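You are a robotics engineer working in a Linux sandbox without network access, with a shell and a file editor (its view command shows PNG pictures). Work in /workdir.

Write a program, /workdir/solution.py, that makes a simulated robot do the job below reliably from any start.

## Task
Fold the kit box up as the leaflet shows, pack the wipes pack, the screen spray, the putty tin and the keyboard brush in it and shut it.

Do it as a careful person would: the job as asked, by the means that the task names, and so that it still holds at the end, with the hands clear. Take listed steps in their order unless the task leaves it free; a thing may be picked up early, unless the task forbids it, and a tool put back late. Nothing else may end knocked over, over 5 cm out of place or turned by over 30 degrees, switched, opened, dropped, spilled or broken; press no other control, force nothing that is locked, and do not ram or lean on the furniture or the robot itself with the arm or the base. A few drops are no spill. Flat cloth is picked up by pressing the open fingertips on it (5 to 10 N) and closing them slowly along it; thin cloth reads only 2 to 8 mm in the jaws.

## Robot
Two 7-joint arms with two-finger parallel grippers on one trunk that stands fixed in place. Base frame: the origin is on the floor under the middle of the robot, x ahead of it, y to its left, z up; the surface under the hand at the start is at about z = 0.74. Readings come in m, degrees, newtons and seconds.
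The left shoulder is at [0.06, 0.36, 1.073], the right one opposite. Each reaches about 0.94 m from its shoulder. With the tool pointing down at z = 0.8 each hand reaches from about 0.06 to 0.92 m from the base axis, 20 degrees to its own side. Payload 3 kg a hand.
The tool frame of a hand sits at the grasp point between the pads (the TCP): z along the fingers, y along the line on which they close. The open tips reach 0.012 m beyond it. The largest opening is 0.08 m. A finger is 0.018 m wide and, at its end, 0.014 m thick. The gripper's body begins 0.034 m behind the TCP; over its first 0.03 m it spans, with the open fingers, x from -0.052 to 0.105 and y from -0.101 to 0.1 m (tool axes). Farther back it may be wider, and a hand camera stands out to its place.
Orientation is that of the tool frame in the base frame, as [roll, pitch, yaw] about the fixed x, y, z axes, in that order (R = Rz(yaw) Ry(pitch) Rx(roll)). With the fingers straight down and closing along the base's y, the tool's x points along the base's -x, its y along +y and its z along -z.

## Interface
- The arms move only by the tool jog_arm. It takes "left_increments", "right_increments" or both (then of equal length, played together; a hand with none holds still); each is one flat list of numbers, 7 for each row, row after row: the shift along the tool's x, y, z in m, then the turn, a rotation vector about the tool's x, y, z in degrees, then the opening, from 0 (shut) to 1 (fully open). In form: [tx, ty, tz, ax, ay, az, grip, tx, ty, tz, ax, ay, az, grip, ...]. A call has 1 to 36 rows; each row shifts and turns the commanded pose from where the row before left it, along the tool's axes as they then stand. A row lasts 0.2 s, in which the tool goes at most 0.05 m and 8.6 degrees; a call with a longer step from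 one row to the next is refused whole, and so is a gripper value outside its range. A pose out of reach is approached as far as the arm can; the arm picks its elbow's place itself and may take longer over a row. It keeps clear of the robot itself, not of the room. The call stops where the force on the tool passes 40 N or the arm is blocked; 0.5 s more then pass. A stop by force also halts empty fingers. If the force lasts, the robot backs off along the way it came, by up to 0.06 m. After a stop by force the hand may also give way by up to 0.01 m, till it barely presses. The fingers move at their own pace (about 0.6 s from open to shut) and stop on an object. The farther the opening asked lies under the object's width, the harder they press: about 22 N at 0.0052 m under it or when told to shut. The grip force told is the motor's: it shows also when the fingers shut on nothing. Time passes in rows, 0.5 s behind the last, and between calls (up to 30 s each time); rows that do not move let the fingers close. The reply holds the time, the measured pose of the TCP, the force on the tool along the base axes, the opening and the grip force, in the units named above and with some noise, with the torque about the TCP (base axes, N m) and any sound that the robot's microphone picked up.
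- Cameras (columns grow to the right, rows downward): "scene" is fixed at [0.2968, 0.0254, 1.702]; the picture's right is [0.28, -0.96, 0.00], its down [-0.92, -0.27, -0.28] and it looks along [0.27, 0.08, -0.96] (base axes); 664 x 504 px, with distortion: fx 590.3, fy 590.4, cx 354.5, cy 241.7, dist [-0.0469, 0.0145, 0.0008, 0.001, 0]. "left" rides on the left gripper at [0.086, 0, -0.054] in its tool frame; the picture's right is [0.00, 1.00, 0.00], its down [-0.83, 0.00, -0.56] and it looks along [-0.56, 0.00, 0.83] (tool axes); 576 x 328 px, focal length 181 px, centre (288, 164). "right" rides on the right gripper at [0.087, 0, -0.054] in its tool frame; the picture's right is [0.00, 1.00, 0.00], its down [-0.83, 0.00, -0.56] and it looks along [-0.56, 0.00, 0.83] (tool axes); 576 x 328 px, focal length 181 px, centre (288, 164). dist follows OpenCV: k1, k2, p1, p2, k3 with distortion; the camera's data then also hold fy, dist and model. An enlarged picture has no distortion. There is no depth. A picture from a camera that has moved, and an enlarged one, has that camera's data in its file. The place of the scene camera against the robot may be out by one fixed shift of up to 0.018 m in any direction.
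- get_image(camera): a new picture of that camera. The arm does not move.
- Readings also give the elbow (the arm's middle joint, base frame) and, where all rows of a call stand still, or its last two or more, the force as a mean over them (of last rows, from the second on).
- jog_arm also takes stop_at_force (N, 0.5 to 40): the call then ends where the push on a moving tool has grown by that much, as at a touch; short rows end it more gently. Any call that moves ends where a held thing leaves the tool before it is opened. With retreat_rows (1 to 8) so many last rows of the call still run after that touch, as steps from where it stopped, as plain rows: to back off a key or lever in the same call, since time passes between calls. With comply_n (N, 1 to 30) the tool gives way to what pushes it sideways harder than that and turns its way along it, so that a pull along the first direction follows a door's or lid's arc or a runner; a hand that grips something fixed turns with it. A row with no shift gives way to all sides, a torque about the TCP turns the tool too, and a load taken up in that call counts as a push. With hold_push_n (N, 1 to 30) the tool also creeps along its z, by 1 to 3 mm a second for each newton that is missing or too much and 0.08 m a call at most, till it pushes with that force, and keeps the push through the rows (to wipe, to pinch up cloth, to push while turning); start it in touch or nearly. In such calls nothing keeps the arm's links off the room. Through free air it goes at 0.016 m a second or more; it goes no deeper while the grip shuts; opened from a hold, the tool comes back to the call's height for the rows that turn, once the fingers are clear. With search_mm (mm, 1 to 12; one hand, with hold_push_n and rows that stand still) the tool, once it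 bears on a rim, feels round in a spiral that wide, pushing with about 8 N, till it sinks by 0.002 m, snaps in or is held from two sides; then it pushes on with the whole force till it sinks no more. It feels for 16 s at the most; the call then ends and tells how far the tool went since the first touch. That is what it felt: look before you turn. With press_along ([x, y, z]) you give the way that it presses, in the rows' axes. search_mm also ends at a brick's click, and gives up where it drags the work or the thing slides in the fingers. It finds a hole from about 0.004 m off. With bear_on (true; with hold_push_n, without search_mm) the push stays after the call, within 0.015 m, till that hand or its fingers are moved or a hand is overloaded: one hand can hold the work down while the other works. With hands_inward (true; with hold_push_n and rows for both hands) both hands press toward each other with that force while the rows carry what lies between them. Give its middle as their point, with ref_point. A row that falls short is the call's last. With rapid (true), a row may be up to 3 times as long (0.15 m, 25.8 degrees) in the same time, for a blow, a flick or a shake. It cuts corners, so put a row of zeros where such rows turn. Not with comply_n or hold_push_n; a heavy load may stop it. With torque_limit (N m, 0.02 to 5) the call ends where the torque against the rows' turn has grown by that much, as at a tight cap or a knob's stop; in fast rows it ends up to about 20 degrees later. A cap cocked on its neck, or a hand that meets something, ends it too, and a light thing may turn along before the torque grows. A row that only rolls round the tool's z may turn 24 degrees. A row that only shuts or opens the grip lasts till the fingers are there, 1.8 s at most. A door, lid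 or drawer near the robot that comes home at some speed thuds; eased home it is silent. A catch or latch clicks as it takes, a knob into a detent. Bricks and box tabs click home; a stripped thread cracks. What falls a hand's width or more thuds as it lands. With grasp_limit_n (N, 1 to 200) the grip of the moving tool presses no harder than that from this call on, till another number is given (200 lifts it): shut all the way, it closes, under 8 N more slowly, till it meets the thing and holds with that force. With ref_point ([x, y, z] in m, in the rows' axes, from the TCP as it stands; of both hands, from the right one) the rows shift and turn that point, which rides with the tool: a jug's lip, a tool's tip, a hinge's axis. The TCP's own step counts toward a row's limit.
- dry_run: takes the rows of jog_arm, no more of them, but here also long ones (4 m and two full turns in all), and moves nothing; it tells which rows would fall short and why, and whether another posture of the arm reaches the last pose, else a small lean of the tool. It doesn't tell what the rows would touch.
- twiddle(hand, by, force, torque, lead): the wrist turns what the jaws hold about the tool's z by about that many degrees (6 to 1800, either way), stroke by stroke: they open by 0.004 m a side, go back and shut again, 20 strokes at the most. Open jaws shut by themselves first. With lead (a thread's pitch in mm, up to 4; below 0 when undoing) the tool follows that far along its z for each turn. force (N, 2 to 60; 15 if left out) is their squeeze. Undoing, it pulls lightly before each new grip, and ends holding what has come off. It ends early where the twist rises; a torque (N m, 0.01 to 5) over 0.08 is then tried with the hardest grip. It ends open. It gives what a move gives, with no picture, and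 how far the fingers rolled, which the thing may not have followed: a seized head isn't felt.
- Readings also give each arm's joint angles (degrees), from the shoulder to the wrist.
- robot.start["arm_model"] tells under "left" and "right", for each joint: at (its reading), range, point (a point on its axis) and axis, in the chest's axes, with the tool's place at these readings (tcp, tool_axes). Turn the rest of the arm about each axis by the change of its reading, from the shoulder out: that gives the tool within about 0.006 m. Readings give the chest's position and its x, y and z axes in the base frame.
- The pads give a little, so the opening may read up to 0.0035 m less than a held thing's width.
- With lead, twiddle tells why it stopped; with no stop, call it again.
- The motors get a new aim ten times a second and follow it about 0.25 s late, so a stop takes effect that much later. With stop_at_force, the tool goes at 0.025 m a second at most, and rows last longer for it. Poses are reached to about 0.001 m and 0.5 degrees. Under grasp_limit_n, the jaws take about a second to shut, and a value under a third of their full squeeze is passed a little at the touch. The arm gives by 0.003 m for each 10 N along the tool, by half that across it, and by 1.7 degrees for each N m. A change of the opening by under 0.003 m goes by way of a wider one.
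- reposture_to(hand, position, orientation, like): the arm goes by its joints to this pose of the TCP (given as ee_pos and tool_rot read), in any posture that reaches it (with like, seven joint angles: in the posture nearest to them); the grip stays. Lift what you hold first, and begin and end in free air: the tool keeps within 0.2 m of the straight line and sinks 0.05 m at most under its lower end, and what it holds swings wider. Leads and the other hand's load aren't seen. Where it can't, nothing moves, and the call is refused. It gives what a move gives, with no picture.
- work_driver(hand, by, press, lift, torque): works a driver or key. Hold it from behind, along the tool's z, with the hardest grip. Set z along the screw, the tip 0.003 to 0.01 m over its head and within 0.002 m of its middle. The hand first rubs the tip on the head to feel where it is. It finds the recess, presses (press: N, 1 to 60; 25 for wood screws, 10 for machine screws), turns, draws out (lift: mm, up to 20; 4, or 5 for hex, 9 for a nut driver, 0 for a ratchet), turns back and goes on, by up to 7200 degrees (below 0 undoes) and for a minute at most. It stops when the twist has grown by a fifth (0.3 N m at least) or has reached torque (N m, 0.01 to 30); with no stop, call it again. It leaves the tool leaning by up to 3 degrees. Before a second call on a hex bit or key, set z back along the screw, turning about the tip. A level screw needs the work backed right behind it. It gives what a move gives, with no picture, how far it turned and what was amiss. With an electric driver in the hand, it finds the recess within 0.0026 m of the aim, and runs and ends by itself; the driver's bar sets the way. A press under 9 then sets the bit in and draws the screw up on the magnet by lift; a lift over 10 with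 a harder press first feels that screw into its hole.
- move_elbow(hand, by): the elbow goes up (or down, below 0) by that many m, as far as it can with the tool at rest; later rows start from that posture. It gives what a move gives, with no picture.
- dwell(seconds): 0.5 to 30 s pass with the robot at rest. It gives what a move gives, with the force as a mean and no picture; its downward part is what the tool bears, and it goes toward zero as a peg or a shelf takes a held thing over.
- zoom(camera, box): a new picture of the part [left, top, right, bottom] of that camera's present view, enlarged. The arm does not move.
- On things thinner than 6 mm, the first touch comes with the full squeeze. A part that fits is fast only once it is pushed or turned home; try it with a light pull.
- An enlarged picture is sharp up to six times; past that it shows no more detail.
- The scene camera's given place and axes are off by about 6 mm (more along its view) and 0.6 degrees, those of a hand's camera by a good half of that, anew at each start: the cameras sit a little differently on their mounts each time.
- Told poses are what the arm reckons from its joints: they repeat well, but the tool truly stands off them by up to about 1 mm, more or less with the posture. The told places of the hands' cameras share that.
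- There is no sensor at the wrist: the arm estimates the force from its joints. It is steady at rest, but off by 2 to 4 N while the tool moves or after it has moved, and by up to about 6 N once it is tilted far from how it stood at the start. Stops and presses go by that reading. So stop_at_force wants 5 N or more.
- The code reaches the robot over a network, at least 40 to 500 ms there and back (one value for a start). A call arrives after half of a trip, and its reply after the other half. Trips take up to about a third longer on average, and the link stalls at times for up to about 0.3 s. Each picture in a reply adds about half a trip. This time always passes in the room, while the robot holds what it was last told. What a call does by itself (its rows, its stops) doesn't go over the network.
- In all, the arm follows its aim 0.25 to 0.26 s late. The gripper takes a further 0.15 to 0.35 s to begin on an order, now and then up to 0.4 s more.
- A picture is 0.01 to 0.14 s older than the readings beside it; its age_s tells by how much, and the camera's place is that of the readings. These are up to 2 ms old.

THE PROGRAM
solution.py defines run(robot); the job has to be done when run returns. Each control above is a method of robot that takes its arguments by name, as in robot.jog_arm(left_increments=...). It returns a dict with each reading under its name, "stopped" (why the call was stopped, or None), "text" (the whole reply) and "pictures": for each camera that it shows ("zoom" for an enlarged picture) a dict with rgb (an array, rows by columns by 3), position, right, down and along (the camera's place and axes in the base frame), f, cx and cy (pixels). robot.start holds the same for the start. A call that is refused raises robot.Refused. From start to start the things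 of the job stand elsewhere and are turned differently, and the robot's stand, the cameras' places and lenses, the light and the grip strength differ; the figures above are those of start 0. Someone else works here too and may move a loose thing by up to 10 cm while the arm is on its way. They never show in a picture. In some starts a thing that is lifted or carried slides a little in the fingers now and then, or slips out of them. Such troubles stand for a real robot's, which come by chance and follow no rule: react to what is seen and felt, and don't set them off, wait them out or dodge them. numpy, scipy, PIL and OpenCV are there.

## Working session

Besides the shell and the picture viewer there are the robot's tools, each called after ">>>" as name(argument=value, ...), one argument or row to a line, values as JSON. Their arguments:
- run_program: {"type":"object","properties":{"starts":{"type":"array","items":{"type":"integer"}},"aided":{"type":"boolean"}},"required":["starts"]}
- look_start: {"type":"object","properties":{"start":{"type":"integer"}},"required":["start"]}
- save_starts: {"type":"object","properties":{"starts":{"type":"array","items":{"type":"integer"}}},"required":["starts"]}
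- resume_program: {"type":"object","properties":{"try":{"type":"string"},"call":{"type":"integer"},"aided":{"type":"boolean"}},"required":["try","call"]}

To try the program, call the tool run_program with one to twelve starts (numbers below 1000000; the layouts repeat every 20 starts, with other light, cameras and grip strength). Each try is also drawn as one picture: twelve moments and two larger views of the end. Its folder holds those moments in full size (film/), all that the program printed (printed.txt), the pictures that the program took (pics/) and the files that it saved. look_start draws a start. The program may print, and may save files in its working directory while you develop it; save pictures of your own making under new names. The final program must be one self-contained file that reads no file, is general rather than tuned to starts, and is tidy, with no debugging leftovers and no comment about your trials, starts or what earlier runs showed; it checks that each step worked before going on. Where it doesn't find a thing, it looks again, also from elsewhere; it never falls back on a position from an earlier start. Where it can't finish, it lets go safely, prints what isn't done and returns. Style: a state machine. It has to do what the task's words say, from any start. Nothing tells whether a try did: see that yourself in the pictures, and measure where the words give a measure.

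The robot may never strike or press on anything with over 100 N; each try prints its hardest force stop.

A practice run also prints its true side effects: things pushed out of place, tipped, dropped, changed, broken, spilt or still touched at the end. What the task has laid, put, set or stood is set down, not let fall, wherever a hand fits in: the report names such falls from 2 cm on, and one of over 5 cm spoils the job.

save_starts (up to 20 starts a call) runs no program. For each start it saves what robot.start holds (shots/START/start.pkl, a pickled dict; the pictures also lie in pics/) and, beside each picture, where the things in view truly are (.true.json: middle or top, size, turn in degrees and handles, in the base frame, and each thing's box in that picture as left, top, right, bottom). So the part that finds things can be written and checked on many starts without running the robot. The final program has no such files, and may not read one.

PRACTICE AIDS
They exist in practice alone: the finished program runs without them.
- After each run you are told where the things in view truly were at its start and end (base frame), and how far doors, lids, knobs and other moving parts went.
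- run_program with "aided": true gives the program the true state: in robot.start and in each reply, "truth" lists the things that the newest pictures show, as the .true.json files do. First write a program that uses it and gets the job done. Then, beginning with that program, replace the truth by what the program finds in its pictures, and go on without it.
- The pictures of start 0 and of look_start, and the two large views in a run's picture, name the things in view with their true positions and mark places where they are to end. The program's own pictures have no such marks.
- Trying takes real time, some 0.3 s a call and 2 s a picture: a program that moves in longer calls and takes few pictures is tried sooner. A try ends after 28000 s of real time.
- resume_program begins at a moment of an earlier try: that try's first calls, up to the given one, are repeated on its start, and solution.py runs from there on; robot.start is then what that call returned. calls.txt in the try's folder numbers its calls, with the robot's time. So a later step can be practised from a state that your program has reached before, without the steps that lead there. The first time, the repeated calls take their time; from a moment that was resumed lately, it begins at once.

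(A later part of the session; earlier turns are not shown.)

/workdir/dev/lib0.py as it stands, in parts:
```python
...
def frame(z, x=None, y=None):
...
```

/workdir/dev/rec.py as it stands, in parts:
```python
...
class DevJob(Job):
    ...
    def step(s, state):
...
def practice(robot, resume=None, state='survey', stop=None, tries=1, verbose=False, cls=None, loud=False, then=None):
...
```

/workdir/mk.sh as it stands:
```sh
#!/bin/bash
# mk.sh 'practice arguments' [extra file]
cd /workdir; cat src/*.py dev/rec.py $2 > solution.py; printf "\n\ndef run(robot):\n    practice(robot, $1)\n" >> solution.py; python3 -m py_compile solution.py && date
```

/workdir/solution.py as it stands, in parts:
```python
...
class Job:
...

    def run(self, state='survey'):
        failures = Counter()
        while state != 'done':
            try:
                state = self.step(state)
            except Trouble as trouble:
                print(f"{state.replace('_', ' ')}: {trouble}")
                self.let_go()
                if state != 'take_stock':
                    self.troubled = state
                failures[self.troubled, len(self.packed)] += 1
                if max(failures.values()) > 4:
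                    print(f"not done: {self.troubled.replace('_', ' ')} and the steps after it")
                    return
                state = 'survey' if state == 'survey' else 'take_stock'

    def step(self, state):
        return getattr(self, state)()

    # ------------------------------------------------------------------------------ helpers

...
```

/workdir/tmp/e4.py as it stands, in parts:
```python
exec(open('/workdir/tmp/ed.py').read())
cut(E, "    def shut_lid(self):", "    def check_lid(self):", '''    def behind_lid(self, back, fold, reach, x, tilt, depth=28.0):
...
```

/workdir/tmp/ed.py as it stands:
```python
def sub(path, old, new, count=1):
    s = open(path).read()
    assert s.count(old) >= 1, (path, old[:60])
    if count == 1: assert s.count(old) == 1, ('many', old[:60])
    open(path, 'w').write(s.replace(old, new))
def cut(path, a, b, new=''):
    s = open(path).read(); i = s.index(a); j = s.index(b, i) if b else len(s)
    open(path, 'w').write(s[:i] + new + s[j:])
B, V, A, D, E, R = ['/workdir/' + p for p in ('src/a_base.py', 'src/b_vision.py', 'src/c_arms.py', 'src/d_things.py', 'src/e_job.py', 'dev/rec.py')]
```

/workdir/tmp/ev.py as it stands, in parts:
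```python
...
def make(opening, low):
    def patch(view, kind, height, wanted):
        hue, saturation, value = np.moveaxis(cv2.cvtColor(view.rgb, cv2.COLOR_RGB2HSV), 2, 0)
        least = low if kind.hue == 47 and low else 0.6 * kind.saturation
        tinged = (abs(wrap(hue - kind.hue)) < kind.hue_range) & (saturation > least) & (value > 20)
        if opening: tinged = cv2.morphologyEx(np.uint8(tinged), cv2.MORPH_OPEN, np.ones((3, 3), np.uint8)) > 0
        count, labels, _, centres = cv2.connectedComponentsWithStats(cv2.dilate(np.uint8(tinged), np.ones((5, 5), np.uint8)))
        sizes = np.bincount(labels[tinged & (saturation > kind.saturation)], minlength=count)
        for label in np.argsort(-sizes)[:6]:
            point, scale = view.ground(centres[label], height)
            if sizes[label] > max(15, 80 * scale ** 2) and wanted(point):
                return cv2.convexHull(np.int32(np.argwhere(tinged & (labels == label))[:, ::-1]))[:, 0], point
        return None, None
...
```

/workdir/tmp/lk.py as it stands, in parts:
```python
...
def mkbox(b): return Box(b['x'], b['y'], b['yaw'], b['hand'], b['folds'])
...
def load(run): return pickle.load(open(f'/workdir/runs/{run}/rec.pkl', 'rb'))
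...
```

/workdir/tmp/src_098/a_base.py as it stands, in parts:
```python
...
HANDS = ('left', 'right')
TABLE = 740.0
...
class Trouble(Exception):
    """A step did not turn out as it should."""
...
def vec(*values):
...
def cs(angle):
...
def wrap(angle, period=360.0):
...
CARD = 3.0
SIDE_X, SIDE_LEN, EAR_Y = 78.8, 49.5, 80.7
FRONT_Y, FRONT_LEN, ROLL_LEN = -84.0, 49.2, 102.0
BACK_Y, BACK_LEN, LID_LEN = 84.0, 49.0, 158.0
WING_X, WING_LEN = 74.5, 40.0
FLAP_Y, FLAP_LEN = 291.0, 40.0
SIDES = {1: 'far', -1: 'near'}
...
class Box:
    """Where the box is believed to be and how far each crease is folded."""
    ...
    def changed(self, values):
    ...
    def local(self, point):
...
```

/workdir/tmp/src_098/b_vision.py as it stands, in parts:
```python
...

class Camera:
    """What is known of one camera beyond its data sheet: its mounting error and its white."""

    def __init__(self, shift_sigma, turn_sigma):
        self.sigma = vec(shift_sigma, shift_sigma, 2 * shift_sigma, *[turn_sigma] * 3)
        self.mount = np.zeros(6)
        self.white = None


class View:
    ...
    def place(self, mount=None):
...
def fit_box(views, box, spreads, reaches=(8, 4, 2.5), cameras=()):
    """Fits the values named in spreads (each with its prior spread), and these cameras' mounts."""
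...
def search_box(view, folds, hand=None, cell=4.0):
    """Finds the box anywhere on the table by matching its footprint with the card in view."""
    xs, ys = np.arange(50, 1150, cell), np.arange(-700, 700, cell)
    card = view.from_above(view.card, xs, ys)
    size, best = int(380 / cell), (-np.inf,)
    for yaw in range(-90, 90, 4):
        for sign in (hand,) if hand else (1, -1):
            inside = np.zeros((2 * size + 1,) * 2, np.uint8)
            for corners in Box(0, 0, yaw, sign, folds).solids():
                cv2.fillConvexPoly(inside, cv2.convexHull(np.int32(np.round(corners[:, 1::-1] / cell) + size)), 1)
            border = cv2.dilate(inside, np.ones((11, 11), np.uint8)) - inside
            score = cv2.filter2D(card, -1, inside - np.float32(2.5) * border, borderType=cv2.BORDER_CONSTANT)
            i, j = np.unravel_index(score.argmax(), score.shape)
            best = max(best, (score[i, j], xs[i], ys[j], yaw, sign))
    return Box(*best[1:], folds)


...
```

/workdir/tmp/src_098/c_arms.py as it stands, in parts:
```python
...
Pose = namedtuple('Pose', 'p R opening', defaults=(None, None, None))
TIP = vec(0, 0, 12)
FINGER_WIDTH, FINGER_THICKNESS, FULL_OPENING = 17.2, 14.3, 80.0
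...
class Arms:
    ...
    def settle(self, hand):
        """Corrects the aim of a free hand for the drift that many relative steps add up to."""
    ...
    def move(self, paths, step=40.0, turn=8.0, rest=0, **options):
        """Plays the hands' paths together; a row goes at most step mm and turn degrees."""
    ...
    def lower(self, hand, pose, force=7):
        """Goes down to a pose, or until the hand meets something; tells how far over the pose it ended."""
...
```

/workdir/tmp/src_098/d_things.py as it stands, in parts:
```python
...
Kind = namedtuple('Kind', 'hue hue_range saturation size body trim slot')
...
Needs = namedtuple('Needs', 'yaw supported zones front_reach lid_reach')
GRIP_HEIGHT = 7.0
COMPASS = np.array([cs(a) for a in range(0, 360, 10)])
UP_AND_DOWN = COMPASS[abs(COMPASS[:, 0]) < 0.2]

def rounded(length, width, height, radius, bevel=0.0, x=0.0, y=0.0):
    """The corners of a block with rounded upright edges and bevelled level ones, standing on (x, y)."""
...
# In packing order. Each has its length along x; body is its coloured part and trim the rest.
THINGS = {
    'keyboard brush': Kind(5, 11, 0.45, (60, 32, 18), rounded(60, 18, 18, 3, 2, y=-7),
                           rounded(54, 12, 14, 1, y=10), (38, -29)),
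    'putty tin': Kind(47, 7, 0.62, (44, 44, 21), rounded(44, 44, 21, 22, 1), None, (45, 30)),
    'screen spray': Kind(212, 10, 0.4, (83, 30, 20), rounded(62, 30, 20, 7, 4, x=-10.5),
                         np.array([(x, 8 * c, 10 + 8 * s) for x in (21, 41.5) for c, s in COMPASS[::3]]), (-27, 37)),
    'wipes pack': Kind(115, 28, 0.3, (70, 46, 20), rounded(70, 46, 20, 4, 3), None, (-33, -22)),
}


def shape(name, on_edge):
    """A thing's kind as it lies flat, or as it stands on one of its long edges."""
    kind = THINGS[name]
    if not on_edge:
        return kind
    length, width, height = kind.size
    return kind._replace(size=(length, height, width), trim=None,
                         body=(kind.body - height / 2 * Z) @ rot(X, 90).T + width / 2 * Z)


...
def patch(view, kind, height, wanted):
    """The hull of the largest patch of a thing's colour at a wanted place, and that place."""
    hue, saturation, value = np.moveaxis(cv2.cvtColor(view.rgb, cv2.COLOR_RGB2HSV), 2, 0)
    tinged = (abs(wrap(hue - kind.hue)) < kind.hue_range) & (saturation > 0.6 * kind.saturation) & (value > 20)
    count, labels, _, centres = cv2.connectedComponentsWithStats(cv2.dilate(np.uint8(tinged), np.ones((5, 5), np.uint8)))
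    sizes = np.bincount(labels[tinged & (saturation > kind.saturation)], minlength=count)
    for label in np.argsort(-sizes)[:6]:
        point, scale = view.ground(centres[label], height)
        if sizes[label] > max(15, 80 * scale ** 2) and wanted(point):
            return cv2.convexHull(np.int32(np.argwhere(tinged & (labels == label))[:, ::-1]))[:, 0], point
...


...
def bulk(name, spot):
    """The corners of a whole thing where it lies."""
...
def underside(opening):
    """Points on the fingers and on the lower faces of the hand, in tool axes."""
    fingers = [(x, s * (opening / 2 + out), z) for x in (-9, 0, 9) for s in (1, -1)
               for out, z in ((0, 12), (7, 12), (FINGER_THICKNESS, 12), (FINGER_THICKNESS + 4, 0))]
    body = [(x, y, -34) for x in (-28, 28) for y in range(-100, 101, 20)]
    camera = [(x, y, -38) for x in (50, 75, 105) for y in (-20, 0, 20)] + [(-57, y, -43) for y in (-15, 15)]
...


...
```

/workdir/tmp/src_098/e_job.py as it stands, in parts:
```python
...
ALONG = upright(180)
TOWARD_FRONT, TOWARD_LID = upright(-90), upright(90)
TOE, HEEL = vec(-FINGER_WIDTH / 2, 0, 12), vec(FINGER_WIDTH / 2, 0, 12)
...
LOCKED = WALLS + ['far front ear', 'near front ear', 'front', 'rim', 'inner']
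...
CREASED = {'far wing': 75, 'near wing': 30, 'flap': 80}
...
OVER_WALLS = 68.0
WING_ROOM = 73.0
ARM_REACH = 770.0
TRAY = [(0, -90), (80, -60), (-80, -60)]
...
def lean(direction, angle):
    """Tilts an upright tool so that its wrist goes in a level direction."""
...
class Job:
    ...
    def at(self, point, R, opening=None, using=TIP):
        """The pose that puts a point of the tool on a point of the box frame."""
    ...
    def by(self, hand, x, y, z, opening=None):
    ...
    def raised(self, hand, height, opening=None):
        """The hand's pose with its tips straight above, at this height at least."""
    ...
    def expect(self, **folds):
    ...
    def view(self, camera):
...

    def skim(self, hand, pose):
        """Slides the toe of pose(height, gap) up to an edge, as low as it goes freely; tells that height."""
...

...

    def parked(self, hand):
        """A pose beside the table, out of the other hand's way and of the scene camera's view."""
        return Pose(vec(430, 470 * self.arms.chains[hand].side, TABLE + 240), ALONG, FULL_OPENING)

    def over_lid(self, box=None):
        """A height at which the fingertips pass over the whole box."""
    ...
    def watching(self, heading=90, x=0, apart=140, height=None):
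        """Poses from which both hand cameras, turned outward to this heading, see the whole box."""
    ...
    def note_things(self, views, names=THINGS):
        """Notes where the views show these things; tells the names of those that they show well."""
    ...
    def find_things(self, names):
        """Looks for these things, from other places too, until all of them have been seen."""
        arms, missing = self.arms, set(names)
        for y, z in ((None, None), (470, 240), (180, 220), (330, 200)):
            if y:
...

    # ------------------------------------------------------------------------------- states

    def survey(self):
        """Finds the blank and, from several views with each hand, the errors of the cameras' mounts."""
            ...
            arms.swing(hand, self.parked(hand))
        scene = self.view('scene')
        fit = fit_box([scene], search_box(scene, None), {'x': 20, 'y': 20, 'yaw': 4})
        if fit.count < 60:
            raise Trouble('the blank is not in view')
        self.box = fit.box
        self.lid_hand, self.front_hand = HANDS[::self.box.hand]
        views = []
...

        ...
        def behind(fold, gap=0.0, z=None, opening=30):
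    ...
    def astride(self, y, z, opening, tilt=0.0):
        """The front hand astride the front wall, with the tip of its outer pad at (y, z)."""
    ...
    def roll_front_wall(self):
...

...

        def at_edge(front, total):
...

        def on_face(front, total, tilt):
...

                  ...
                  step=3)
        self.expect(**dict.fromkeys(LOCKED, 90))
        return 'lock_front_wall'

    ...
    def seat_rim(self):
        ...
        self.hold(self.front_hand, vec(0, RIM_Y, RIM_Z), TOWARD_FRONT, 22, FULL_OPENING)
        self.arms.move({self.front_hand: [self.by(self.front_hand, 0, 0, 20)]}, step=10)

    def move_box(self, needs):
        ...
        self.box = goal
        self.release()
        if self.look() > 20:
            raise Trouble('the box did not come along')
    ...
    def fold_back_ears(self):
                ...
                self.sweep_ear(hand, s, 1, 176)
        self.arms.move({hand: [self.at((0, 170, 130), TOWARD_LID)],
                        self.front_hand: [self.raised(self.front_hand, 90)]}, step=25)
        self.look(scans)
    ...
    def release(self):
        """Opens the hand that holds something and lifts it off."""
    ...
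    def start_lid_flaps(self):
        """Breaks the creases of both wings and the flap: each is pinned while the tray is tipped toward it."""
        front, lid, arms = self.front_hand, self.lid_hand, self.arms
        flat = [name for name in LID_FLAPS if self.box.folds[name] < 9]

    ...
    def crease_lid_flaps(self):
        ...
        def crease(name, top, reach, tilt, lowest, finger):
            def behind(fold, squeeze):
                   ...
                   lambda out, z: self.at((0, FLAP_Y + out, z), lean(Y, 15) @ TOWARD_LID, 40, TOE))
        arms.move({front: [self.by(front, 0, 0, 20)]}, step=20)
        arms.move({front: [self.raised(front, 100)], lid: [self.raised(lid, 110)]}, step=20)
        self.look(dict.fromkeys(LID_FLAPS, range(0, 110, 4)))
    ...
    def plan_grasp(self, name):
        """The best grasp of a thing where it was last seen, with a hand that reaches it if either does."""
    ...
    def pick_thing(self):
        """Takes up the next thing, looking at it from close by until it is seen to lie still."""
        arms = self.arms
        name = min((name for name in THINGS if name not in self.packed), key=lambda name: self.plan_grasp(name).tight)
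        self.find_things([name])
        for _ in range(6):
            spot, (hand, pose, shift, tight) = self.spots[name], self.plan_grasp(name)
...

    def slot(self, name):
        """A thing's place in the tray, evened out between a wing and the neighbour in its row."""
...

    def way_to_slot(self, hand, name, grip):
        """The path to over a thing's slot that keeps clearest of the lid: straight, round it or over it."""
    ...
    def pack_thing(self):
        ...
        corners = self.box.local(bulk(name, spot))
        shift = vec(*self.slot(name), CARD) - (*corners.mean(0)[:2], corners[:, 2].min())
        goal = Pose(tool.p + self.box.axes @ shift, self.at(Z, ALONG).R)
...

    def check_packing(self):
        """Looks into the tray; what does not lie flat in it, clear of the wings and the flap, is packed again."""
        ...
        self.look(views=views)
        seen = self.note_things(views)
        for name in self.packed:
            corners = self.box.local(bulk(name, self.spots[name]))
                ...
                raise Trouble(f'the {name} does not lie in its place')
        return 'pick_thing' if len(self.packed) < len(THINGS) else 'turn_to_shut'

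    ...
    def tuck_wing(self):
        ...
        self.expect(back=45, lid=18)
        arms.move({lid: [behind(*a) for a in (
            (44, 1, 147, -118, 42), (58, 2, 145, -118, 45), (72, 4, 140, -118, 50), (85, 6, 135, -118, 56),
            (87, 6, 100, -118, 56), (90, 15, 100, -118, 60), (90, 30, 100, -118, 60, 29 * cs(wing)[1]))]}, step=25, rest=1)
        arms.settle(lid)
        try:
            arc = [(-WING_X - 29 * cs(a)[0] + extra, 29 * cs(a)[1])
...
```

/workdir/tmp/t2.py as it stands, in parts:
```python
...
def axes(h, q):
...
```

```bash
cd /workdir && python3 - <<'EOF'
exec(open('/workdir/tmp/ed.py').read())
# things
sub(D, "rounded(54, 12, 14, 1, y=10), (38, -29))", "rounded(54, 12, 14, 1, y=10), (33.5, -29))")
sub(D, "None, (45, 30))", "None, (41, 30))")
sub(D, "COMPASS[::3]]), (-27, 37))", "COMPASS[::3]]), (-24.5, 37))")
sub(D, "None, (-33, -22))", "None, (-32, -22))")
sub(D, "GRIP_HEIGHT = 7.0\n", "GRIP_HEIGHT = 7.0\nCARD_HUE = 33\n")
sub(D, """    \"\"\"The hull of the largest patch of a thing's colour at a wanted place, and that place.\"\"\"
""", """    \"\"\"The hull of the largest patch of a thing's colour at a wanted place, and that place.

    Specks whose hue is close to the card's do not count.
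    \"\"\"
""")
sub(D, """    count, labels, _, centres = cv2.connectedComponentsWithStats(cv2.dilate(np.uint8(tinged), np.ones((5, 5), np.uint8)))
""", """    tinged &= (cv2.morphologyEx(np.uint8(tinged), cv2.MORPH_OPEN, square(3)) > 0) | (abs(hue - CARD_HUE) > 25)
    count, labels, _, centres = cv2.connectedComponentsWithStats(cv2.dilate(np.uint8(tinged), square(5)))
""")
s = open(D).read().replace("np.ones((5, 5), np.uint8)", "square(5)").replace("np.ones((3, 3), np.uint8)", "square(3)"); open(D, 'w').write(s)
sub(V, "np.ones((11, 11), np.uint8)", "square(11)")
sub(V, """class Camera:
""", """def square(size):
    return np.ones((size, size), np.uint8)


class Camera:
""")
sub(D, """    \"\"\"Points on the fingers and on the lower faces of the hand, in tool axes.\"\"\"
""", """    \"\"\"Points on and between the fingers, and on the lower faces of the hand, in tool axes.\"\"\"
""")
sub(D, """    body = [(x, y, -34)""", """    fingers += [(0, y, 12) for y in np.arange(-opening / 2, opening / 2, 2)]
    body = [(x, y, -34)""")
# job
sub(E, "WING_ROOM = 73.0\n", "BETWEEN_WINGS = (-74.0, 70.5)\n")
cut(E, "    def slot(self, name):", "    def way_to_slot", '''    def entry(self, name):
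        """The x at which a thing goes down into the tray: midway between a wall and its neighbour, if it has one."""
        x, y = THINGS[name].slot
        for other in self.packed:
            if THINGS[other].slot[1] * y > 0:
                side = np.sign(x)
                return side * (SIDE_X - CARD / 2 + (side * self.in_box(other)[:, 0]).max()) / 2
        return x

    def in_box(self, name):
        """The corners of a thing, where it was last seen, in the box frame."""
        return self.box.local(bulk(name, self.spots[name]))

''')
cut(E, "        shift = vec(*self.slot(name), CARD)", "        self.release()\n        self.packed.append", '''        resting = tool.p - self.box.axes @ (*corners.mean(0)[:2], corners[:, 2].min() - CARD)

        def over(x, height):
            return Pose(resting + self.box.axes @ (x, kind.slot[1], height), self.at(Z, ALONG).R)

        arms.move({hand: [over(self.entry(name), corners[:, 2].min())]})
        if arms.lower(hand, over(self.entry(name), 5), 8) > 4:
            raise Trouble(f'the {name} met something on its way down')
        arms.move({hand: [over(kind.slot[0], 5)]}, step=3)
        arms.lower(hand, over(kind.slot[0], -1), 8)
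''')
cut(E, "        seen = self.note_things(views)\n        for name in self.packed:", "        return 'pick_thing' if len", '''        seen = {*self.note_things(views)}
        self.find_things(set(self.packed) - seen)
        placed = [name for name in THINGS if name in seen.union(self.packed) and self.in_place(name)]
        astray, self.packed = set(self.packed) - set(placed), placed
        if astray:
            raise Trouble(f"not in its place: {', '.join(astray)}")
''')
sub(E, "    def check_packing(self):", '''    def in_place(self, name):
        corners, (near, far) = self.in_box(name), BETWEEN_WINGS
        off = abs(corners.mean(0)[:2] - THINGS[name].slot)
        return near < corners[:, 0].min() and corners[:, 0].max() < far and (off < (10, 20)).all()

    def check_packing(self):''')
cut(E, "        for y, z in ((None, None), (470, 240)", "    # ------------------------------------------------------------------------------- states", '''        for station in (None, (470, 240), (180, 220), (330, 200)):
            if missing and station:
                y, z = station
                arms.move({hand: [self.raised(hand, self.over_lid()), self.parked(hand, self.box.x + 20, y, z)]
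                           for hand in HANDS})
            if missing:
                missing -= set(self.note_things([self.view(camera) for camera in self.cameras]))
        if missing:
            raise Trouble(f"not found: {', '.join(missing)}")

''')
sub(E, "def parked(self, hand):", "def parked(self, hand, x=430, y=470, z=240):")
sub(E, "Pose(vec(430, 470 * self.arms.chains[hand].side, TABLE + 240), ALONG, FULL_OPENING)", "Pose(vec(x, y * self.arms.chains[hand].side, TABLE + z), ALONG, FULL_OPENING)")
sub(E, "    def skim(self, hand, pose):", '''    def ease_off(self, hand):
        """Lifts a hand that bears on the card, slowly enough not to jolt it."""
        self.arms.move({hand: [self.by(hand, 0, 0, 20)]}, step=5)

    def skim(self, hand, pose):''')
sub(E, "        self.arms.move({self.front_hand: [self.by(self.front_hand, 0, 0, 20)]}, step=10)\n", "        self.ease_off(self.front_hand)\n")
sub(E, "        arms.move({front: [self.by(front, 0, 0, 20)]}, step=20)\n", "        self.ease_off(front)\n")
sub(E, """        self.arms.move({hand: [self.at((0, 170, 130), TOWARD_LID)],
""", """        self.ease_off(self.front_hand)
        self.arms.move({hand: [self.at((0, 170, 130), TOWARD_LID)],
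""")
EOF
sed -n '/def pack_thing/,/def turn_to_shut/p' src/e_job.py; ./mk.sh "resume='099_start26', state='pick_thing', tries=3"; python3 -c "
import pickle; R=pickle.load(open('/workdir/runs/099_start26/rec.pkl','rb')); print([(k,v['n']) for k,v in R['snaps'].items() if k.startswith('pick')])"
```

```text
    def pack_thing(self):
        """Carries the thing round the lid, sees how it sits in the fingers and sets it down in its slot."""
        arms, hand, (name, grip) = self.arms, self.load.hand, self.held
        kind, self.load = THINGS[name], self.load._replace(lift=self.over_lid())
        arms.move({hand: self.way_to_slot(hand, name, grip)}, step=25, rest=1)
        arms.settle(hand)
        tool, view = arms.pose(hand), self.view(hand)
        guess = Spot(tool.p + tool.R @ grip.p, tool.R @ grip.R)
        hull, _ = patch(view, kind, OVER_WALLS, lambda point: np.linalg.norm(point - tool.p) < 60)
        if hull is None or abs(arms.opening(hand) - kind.size[1] + 2) > 6:
            raise Trouble(f'the {name} has left the fingers')
        spot = fit_thing(view, kind, hull, guess, vec(6, 0, 2, 0, 0, 0), UP_AND_DOWN).spot
        corners = self.box.local(bulk(name, spot))
        resting = tool.p - self.box.axes @ (*corners.mean(0)[:2], corners[:, 2].min() - CARD)

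        def over(x, height):
            return Pose(resting + self.box.axes @ (x, kind.slot[1], height), self.at(Z, ALONG).R)

        arms.move({hand: [over(self.entry(name), corners[:, 2].min())]})
        if arms.lower(hand, over(self.entry(name), 5), 8) > 4:
            raise Trouble(f'the {name} met something on its way down')
        arms.move({hand: [over(kind.slot[0], 5)]}, step=3)
        arms.lower(hand, over(kind.slot[0], -1), 8)
        self.release()
        self.packed.append(name)
        self.facing[name] = 3 * spot.R[:, 0]
        return 'check_packing'

    def in_place(self, name):
        corners, (near, far) = self.in_box(name), BETWEEN_WINGS
        off = abs(corners.mean(0)[:2] - THINGS[name].slot)
        return near < corners[:, 0].min() and corners[:, 0].max() < far and (off < (10, 20)).all()

    def check_packing(self):
        """Looks into the tray; what does not lie flat in it, clear of the wings and the flap, is packed again."""
        self.overlook()
        views = [self.view(hand) for hand in HANDS]
        self.look(views=views)
        seen = {*self.note_things(views)}
        self.find_things(set(self.packed) - seen)
        placed = [name for name in THINGS if name in seen.union(self.packed) and self.in_place(name)]
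        astray, self.packed = set(self.packed) - set(placed), placed
        if astray:
            raise Trouble(f"not in its place: {', '.join(astray)}")
        return 'pick_thing' if len(self.packed) < len(THINGS) else 'turn_to_shut'

    def turn_to_shut(self):
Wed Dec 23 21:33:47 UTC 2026
[('pick_thing', 277), ('pick_thing@298', 298), ('pick_thing@323', 323), ('pick_thing@344', 344), ('pick_thing@369', 369)]
```

>>> resume_program(
  try="099_start26",
  call=277,
  aided=true,
)

```text
start 26: the program ran to its end; ended at 791 s after 164 calls; force stops 0; side effects: none; picture: runs/100_start26/film.png
truly, at the start (base frame, m): kit box middle [0.437, 0.152, 0.741], turned -19.0 degrees; wipes pack middle [0.673, 0.162, 0.75], turned -25.0 degrees; kit box inside top [0.437, 0.153, 0.743], turned -19.0 degrees; screen spray middle [0.684, 0.266, 0.75], turned -118.0 degrees; putty tin middle [0.668, -0.069, 0.75], turned -42.0 degrees; keyboard brush middle [0.586, 0.046, 0.749], turned 2.0 degrees; kit box left back ear middle [0.374, 0.288, 0.741], turned to 0.0 degrees (shut 90.0, open 0.0); kit box back wall middle [0.472, 0.255, 0.741], turned to -0.0 degrees (shut 90.0, open 0.0); kit box left lid wing middle [0.418, 0.386, 0.741], turned to 0.0 degrees (shut 90.0, open 0.0); kit box lid middle [0.506, 0.352, 0.741], turned to -0.0 degrees (shut 90.0, open 0.0); kit box left side middle [0.339, 0.185, 0.741], turned to -0.0 degrees (shut 90.0, open 0.0); kit box right back ear middle [0.57, 0.22, 0.741], turned to 0.0 degrees (shut 90.0, open 0.0); kit box right lid wing middle [0.595, 0.325, 0.741], turned to 0.0 degrees (shut 90.0, open 0.0); kit box lid flap middle [0.538, 0.446, 0.741], turned to -0.0 degrees (shut 90.0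, open 0.0); kit box right side middle [0.535, 0.118, 0.741], turned to -0.0 degrees (shut 90.0, open 0.0); kit box inner wall middle [0.383, -0.004, 0.741], turned to -0.0 degrees (shut 90.0, open 0.0)
truly, at the end (base frame, m): kit box wall top middle [0.523, -0.122, 0.791], turned to 88.0 degrees (shut 90.0, open 0.0); kit box lid middle [0.533, -0.037, 0.787], turned to 92.1 degrees (shut 90.0, open 0.0); kit box inner wall middle [0.524, -0.118, 0.767], turned to 91.2 degrees (shut 90.0, open 0.0); kit box front wall middle [0.523, -0.125, 0.766], turned to 89.4 degrees (shut 90.0, open 0.0); kit box right side middle [0.611, -0.051, 0.766], turned to 89.5 degrees (shut 90.0, open 0.0); kit box left side middle [0.454, -0.032, 0.766], turned to 89.5 degrees (shut 90.0, open 0.0); kit box back wall middle [0.543, 0.042, 0.766], turned to 90.3 degrees (shut 90.0, open 0.0); folded teal t-shirt middle [0.514, -0.379, 0.769], turned -89.0 degrees; folded teal t-shirt middle [0.519, -0.373, 0.75], turned -91.0 degrees; box leaflet middle [0.865, 0.107, 0.873], turned -95.0 degrees
truly, parts that move: kit box left back ear turns from 90 (shut) to 0 (open) degrees: 0 at the start, -47.6 to 172 on the way, 89.9 at the end; kit box back wall turns from 90 (shut) to 0 (open) degrees: -0 at the start, -7.8 to 90.5 on the way, 90.3 at the end; kit box left lid wing turns from 90 (shut) to 0 (open) degrees: 0 at the start, 0 to 103.6 on the way, 87.8 at the end; kit box lid turns from 90 (shut) to 0 (open) degrees: -0 at the start, -3 to 92.1 on the way, 92.1 at the end; kit box left side turns from 90 (shut) to 0 (open) degrees: -0 at the start, -0 to 153.1 on the way, 89.5 at the end; kit box right back ear turns from 90 (shut) to 0 (open) degrees: 0 at the start,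 -38.9 to 172 on the way, 84 at the end; kit box right lid wing turns from 90 (shut) to 0 (open) degrees: 0 at the start, -0.1 to 172 on the way, 92.6 at the end; kit box lid flap turns from 90 (shut) to 0 (open) degrees: -0 at the start, -0.4 to 172 on the way, 98.1 at the end

pt277 pt289 cp297 pt300 pt318 cp326 pt329 pt341 cp349 pt352 cw355 cp374 pt377 pt389 cp397 tts400 tw412 sl426 cl438
```

```bash
cd /workdir && cat > tmp/pk.py <<'EOF'
"""pk.py RUN... : where the things truly lie in the tray before shutting"""
exec(open('/workdir/tmp/lk.py').read().split("if __name__")[0])
for run in sys.argv[1:]:
    R = load(run); s = R['snaps'].get('tuck_wing')
    if not s: print(run, 'no shut'); continue
    T = {}
    for n, x, tr in R['views']:
        if s['n'] - 14 <= n <= s['n']: T.update({t['name']: t for t in tr or []})
    b, box = T['kit box'], mkbox(s['box']); tb = Box(b['centre'][0] * 1000, b['centre'][1] * 1000, box.yaw + wrap(b['yaw'] - box.yaw, 180), box.hand)
    print(run, [(k[:2], *tb.local(np.array(T[k]['centre']) * 1000)[:2].round().tolist(), round(wrap(T[k]['yaw'] - b['yaw'], 90))) for k in THINGS if k in T])
EOF
python3 tmp/pk.py 100_start26 099_start23 099_start32 099_start37 099_start22; grep "things\|stopped" runs/100_start26/log.txt | tail -5 | cut -c1-150
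```

```text
100_start26 [('ke', 37.0, -29.0, 1), ('pu', 42.0, 29.0, 33), ('sc', -24.0, 38.0, 0), ('wi', -29.0, -21.0, 1)]
099_start23 [('ke', 37.0, -34.0, -3), ('pu', 47.0, 31.0, 28), ('sc', -25.0, 39.0, 0), ('wi', -33.0, -19.0, -1)]
099_start32 [('ke', 39.0, -31.0, 1), ('pu', 48.0, 30.0, 13), ('sc', -25.0, 38.0, 1), ('wi', -32.0, -22.0, 0)]
099_start37 [('ke', 37.0, -31.0, 0), ('pu', 47.0, 29.0, -30), ('sc', -24.0, 35.0, 0), ('wi', -33.0, -22.0, 0)]
099_start22 [('ke', 38.0, -30.0, 1), ('pu', 46.0, 31.0, 11), ('sc', -27.0, 40.0, -1), ('wi', -33.0, -22.0, 0)]
  things #355 kb[159. 140.]e[2. 1.] pt[43. 28.]e[ 2. -3.] ss[-23.  41.]e[2. 1.] wp[-30. -22.]e[ 1. -2.]
  things #377 kb[168.  27.]e[3. 2.] pt[43. 29.]e[ 2. -2.] ss[-23.  41.]e[1. 1.] wp[-29. -18.]e[1. 3.]
  things #380 kb[167.  26.]e[3. 1.] pt[43. 29.]e[ 2. -2.] ss[-23.  42.]e[1. 1.] wp[-29. -17.]e[1. 3.]
  things #384 kb[163.  26.]e[-2.  0.]
  things #400 kb[ 38. -30.]e[ 4. -1.] pt[43. 35.]e[2. 4.] ss[-23.  43.]e[2. 2.] wp[-30. -21.]e[ 1. -2.]
```

```bash
cd /workdir && python3 - <<'EOF'
exec(open('/workdir/tmp/ed.py').read())
sub(E, """    def run(self, state='survey'):
        failures = Counter()
""", """    def run(self):
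        state, failures = 'survey', Counter()
""")
sub(E, "state = self.step(state)", "state = getattr(self, state)()")
sub(E, """    def step(self, state):
        return getattr(self, state)()

""", "")
open('/workdir/mk.sh', 'w').write('''#!/bin/bash
# mk.sh 'practice arguments' [extra file]
cd /workdir; cat src/*.py | sed -e "s/    def run(self):/    def run(self, first):/; s/state, failures = 'survey', Counter()/state, failures = first, Counter()/; s/state = getattr(self, state)()/state = self.step(state)/" > solution.py
cat dev/rec.py $2 >> solution.py; printf "\\n\\ndef run(robot):\\n    practice(robot, $1)\\n" >> solution.py; python3 -m py_compile solution.py && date
''')
EOF
awk 'length > 120 {print FILENAME":"FNR": "$0}' src/*.py; cat src/*.py > tmp/all.py; python3 - <<'EOF'
import ast,re,collections
s=open('/workdir/tmp/all.py').read(); t=ast.parse(s)
names=collections.Counter(re.findall(r'[A-Za-z_]\w*',s))
for n in ast.walk(t):
    if isinstance(n,(ast.FunctionDef,ast.ClassDef)) and names[n.name]<2: print('unused def',n.name)
    if isinstance(n,ast.Name) and isinstance(n.ctx,ast.Store) and names[n.id]<2: print('unused',n.id)
for f in ast.walk(t):
    if isinstance(f,ast.FunctionDef):
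        st={n.id for n in ast.walk(f) if isinstance(n,ast.Name) and isinstance(n.ctx,ast.Store)}|{a.arg for a in f.args.args}
        ld={n.id for n in ast.walk(f) if isinstance(n,ast.Name) and isinstance(n.ctx,ast.Load)}
        u=st-ld-{'_','self'}
        if u: print(f.name,u)
EOF
```

```text
src/e_job.py:230:         self.arms.move({hand: [self.raised(hand, height)] + path for hand, path in self.watching(height=height).items()})
src/e_job.py:523:             return self.at((0, FRONT_Y - radius * c, z + radius * s), lean(-Y, min(1.2 * angle, 16)) @ TOWARD_FRONT, 0, TOE)
src/e_job.py:563:         arms.move({hand: [at_edge(*a) for a in ((14, 21), (20, 35), (24, 50), (26, 65), (26, 80), (26, 95), (26, 108))]},
src/e_job.py:565:         arms.move({hand: [on_face(*a) for a in ((45, 118, 0), (60, 130, 0), (72, 146, 5), (80, 160, 12), (86, 168, 16))]},
src/e_job.py:568:                                                      (-86, 34, 30, 8), (-86, 25, 30, 4), (-86, 16, 30), (-86, 14, 22))]},
src/e_job.py:753:             arms.move({lid: [behind(a, 5 if a < 80 else 3.5) for a in (start - 2, *range(25, top, 15), top) if a >= start - 2]},
src/e_job.py:755:             arms.move({lid: [behind(a, -5) for a in np.linspace(top - 20, rest - 30, 4)] + [finger(reach - 5, 62)]}, step=15)
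src/e_job.py:761:                     (s * (WING_X + out), 255, z), lean(s * X, 5) @ lean(Y, 22) @ TOWARD_LID, FULL_OPENING, vec(0, s * 40, 12)))
src/e_job.py:887:             arms.move({hand: [self.raised(hand, self.over_lid()), goal._replace(p=vec(*goal.p[:2], TABLE + self.over_lid() + 12))]})
src/e_job.py:995:             (87, 6, 100, -118, 56), (90, 15, 100, -118, 60), (90, 30, 100, -118, 60, 29 * cs(wing)[1]))]}, step=25, rest=1)
src/e_job.py:1001:             arms.move({lid: [behind(90, fold, 100, -71, 90 - fold) for fold in (45, 55, 64)]}, step=10, stop_at_force=12)
unused LID_LEN
unused WING_LEN
start_lid_flaps {'front'}
```

```bash
cd /workdir && python3 - <<'EOF'
exec(open('/workdir/tmp/ed.py').read())
sub(B, "BACK_Y, BACK_LEN, LID_LEN = 84.0, 49.0, 158.0\nWING_X, WING_LEN = 74.5, 40.0\n", "BACK_Y, BACK_LEN = 84.0, 49.0\nWING_X = 74.5\n")
cut(D, "THINGS = {", "def shape(", """THINGS = {
    'wipes pack': Kind(115, 28, 0.3, (70, 46, 20), rounded(70, 46, 20, 4, 3), None, (-32, -22)),
    'screen spray': Kind(212, 10, 0.4, (83, 30, 20), rounded(62, 30, 20, 7, 4, x=-10.5),
                         np.array([(x, 8 * c, 10 + 8 * s) for x in (21, 41.5) for c, s in COMPASS[::3]]), (-24.5, 37)),
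    'putty tin': Kind(47, 7, 0.62, (44, 44, 21), rounded(44, 44, 21, 22, 1), None, (41, 30)),
    'keyboard brush': Kind(5, 11, 0.45, (60, 32, 18), rounded(60, 18, 18, 3, 2, y=-7),
                           rounded(54, 12, 14, 1, y=10), (33.5, -29)),
}


""")
sub(E, """        name = min((name for name in THINGS if name not in self.packed), key=lambda name: self.plan_grasp(name).tight)
""", """        name = min((name for name in THINGS if name not in self.packed),
                   key=lambda name: name in self.cleared and self.plan_grasp(name).tight)
""")
sub(E, """        \"\"\"Takes up the next thing, looking at it from close by until it is seen to lie still.\"\"\"
""", """        \"\"\"Takes up the next thing, looking at it from close by until it is seen to lie still.

        One that is hemmed in even after the box was drawn away from it waits for its neighbours.
        \"\"\"
""")
sub(E, """        self.arms.move({hand: [self.raised(hand, height)] + path for hand, path in self.watching(height=height).items()})
""", """        paths = self.watching(height=height)
        self.arms.move({hand: [self.raised(hand, height), *paths[hand]] for hand in HANDS})
""")
sub(E, """            return self.at((0, FRONT_Y - radius * c, z + radius * s), lean(-Y, min(1.2 * angle, 16)) @ TOWARD_FRONT, 0, TOE)
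""", """            R = lean(-Y, min(1.2 * angle, 16)) @ TOWARD_FRONT
            return self.at((0, FRONT_Y - radius * c, z + radius * s), R, 0, TOE)
""")
cut(E, "        arms.move({hand: [at_edge(*a) for a in ((14, 21)", "        self.expect(**dict.fromkeys(LOCKED, 90))", """        raising = (14, 21), (20, 35), (24, 50), (26, 65), (26, 80), (26, 95), (26, 108)
        rolling = (45, 118, 0), (60, 130, 0), (72, 146, 5), (80, 160, 12), (86, 168, 16)
        sinking = ((-93, 44, 38, 16), (-86, 45, 30, 16), (-86, 40, 30, 12), (-86, 34, 30, 8), (-86, 25, 30, 4),
                   (-86, 16, 30), (-86, 14, 22))
        arms.move({hand: [at_edge(*stage) for stage in raising]}, step=10)
        arms.move({hand: [on_face(*stage) for stage in rolling]}, step=8)
        arms.move({hand: [self.astride(*stage) for stage in sinking]}, step=3)
""")
sub(E, """        front, lid, arms = self.front_hand, self.lid_hand, self.arms
        flat = [""", """        lid, arms = self.lid_hand, self.arms
        flat = [""")
cut(E, "            arms.move({lid: [behind(a, 5 if a < 80 else 3.5)", "        self.ease_off(front)", """            folding = [a for a in (start - 2, *range(25, top, 15), top) if a >= start - 2]
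            arms.move({lid: [behind(a, 5 if a < 80 else 3.5) for a in folding]}, step=8,
                      rest=15 if name == 'flap' else 4)
            easing = [behind(a, -5) for a in np.linspace(top - 20, rest - 30, 4)]
            arms.move({lid: [*easing, finger(reach - 5, 62)]}, step=15)
            self.box = self.box.changed({name: rest})

        def at_wing(s):
            R = lean(s * X, 5) @ lean(Y, 22) @ TOWARD_LID
            return lambda out, z: self.at((s * (WING_X + out), 255, z), R, FULL_OPENING, vec(0, s * 40, 12))

        def at_flap(out, z):
            return self.at((0, FLAP_Y + out, z), lean(Y, 15) @ TOWARD_LID, 40, TOE)

        for s, side in SIDES.items():
            if self.box.folds[f'{side} wing'] < CREASED[f'{side} wing']:
                crease(f'{side} wing', 170 if s > 0 else 100, 38.2, 5, 5, at_wing(s))
        if self.box.folds['flap'] < CREASED['flap']:
            crease('flap', 170, FLAP_LEN, 15, 5.5, at_flap)
""")
sub(E, """            arms.move({hand: [self.raised(hand, self.over_lid()), goal._replace(p=vec(*goal.p[:2], TABLE + self.over_lid() + 12))]})
""", """            high = self.raised(hand, self.over_lid())
            arms.move({hand: [high, goal._replace(p=vec(*goal.p[:2], TABLE + self.over_lid() + TIP[2]))]})
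""")
cut(E, "        arms.move({lid: [behind(*a) for a in (\n", "        arms.settle(lid)\n        try:", """        raising = ((44, 1, 147, -118, 42), (58, 2, 145, -118, 45), (72, 4, 140, -118, 50), (85, 6, 135, -118, 56),
                   (87, 6, 100, -118, 56), (90, 15, 100, -118, 60), (90, 30, 100, -118, 60, 29 * cs(wing)[1]))
        arms.move({lid: [behind(*stage) for stage in raising]}, step=25, rest=1)
""")
sub(E, """            arms.move({lid: [behind(90, fold, 100, -71, 90 - fold) for fold in (45, 55, 64)]}, step=10, stop_at_force=12)
""", """            lowering = [behind(90, fold, 100, -71, 90 - fold) for fold in (45, 55, 64)]
            arms.move({lid: lowering}, step=10, stop_at_force=12)
""")
cut(E, "        scene = self.view('scene')\n        fit = fit_box([scene], search_box(scene, None)", "        self.lid_hand, self.front_hand = HANDS", """        scene = self.view('scene')
        self.box = self.find_blank(scene) or self.find_blank_by_hand()
""")
sub(E, "    def survey(self):", '''    @staticmethod
    def find_blank(view):
        fit = fit_box([view], search_box(view, None), {'x': 20, 'y': 20, 'yaw': 4})
        return fit.box if fit.count >= 60 else None

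    def find_blank_by_hand(self):
        for hand in HANDS:
            self.arms.move({hand: [self.parked(hand, 440, 120, 300)]})
            view = self.view(hand)
            self.arms.move({hand: [self.parked(hand)]})
            if box := self.find_blank(view):
                return box
        raise Trouble('the blank is not in view')

    def survey(self):''')
s = open(E).read()
a = s.index("    # ------------------------------------------------------------------------------- states\n"); b = s.index("    def survey(self):")
head = "    # ------------------------------------------------------------------------------- states\n\n"
s = s[:a] + s[a + len(head):b] + head + s[b:]
s = s.replace(head, "    # ---------------------------------------------------------------- states and their moves\n\n")
open(E, 'w').write(s)
EOF
awk 'length > 120 {print FILENAME":"FNR": "$0}' src/*.py; sed -n '/def find_things/,/def take_stock/p' src/e_job.py; ./mk.sh "tries=4"
```

```text
    def find_things(self, names):
        """Looks for these things, from other places too, until all of them have been seen."""
        arms, missing = self.arms, set(names)
        for station in (None, (470, 240), (180, 220), (330, 200)):
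            if missing and station:
                y, z = station
                arms.move({hand: [self.raised(hand, self.over_lid()), self.parked(hand, self.box.x + 20, y, z)]
                           for hand in HANDS})
            if missing:
                missing -= set(self.note_things([self.view(camera) for camera in self.cameras]))
        if missing:
            raise Trouble(f"not found: {', '.join(missing)}")

    @staticmethod
    def find_blank(view):
        fit = fit_box([view], search_box(view, None), {'x': 20, 'y': 20, 'yaw': 4})
        return fit.box if fit.count >= 60 else None

    def find_blank_by_hand(self):
        for hand in HANDS:
            self.arms.move({hand: [self.parked(hand, 440, 120, 300)]})
            view = self.view(hand)
            self.arms.move({hand: [self.parked(hand)]})
            if box := self.find_blank(view):
                return box
        raise Trouble('the blank is not in view')

    # ---------------------------------------------------------------- states and their moves

    def survey(self):
        """Finds the blank and, from several views with each hand, the errors of the cameras' mounts."""
        arms = self.arms
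        for hand in HANDS:
            arms.swing(hand, self.parked(hand))
        scene = self.view('scene')
        self.box = self.find_blank(scene) or self.find_blank_by_hand()
        self.lid_hand, self.front_hand = HANDS[::self.box.hand]
        views = []
        for station in ((90,), (0, 45, 140, 190), (90, 0, 205, 100), (180, -45)):
            arms.move(self.watching(*station))
            views += [self.view(hand) for hand in HANDS]
        spreads = {'x': 30, 'y': 30, 'yaw': 5}
        box = fit_box(views, climb(views, self.box), spreads, (20, 12)).box
        fit = fit_box(views, box, spreads, (12, 6, 3, 2.5), [self.cameras[hand] for hand in HANDS])
        if fit.share < 0.65:
            raise Trouble('the views of the blank do not agree')
        self.box = fit.box
        fit_box([scene], self.box, {}, (25, 12, 6, 3), [self.cameras['scene']])
        self.table = find_table([scene] + views, self.box)
        self.note_things([scene] + views)
        return 'place_blank'

    def take_stock(self):
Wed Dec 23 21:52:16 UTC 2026
```

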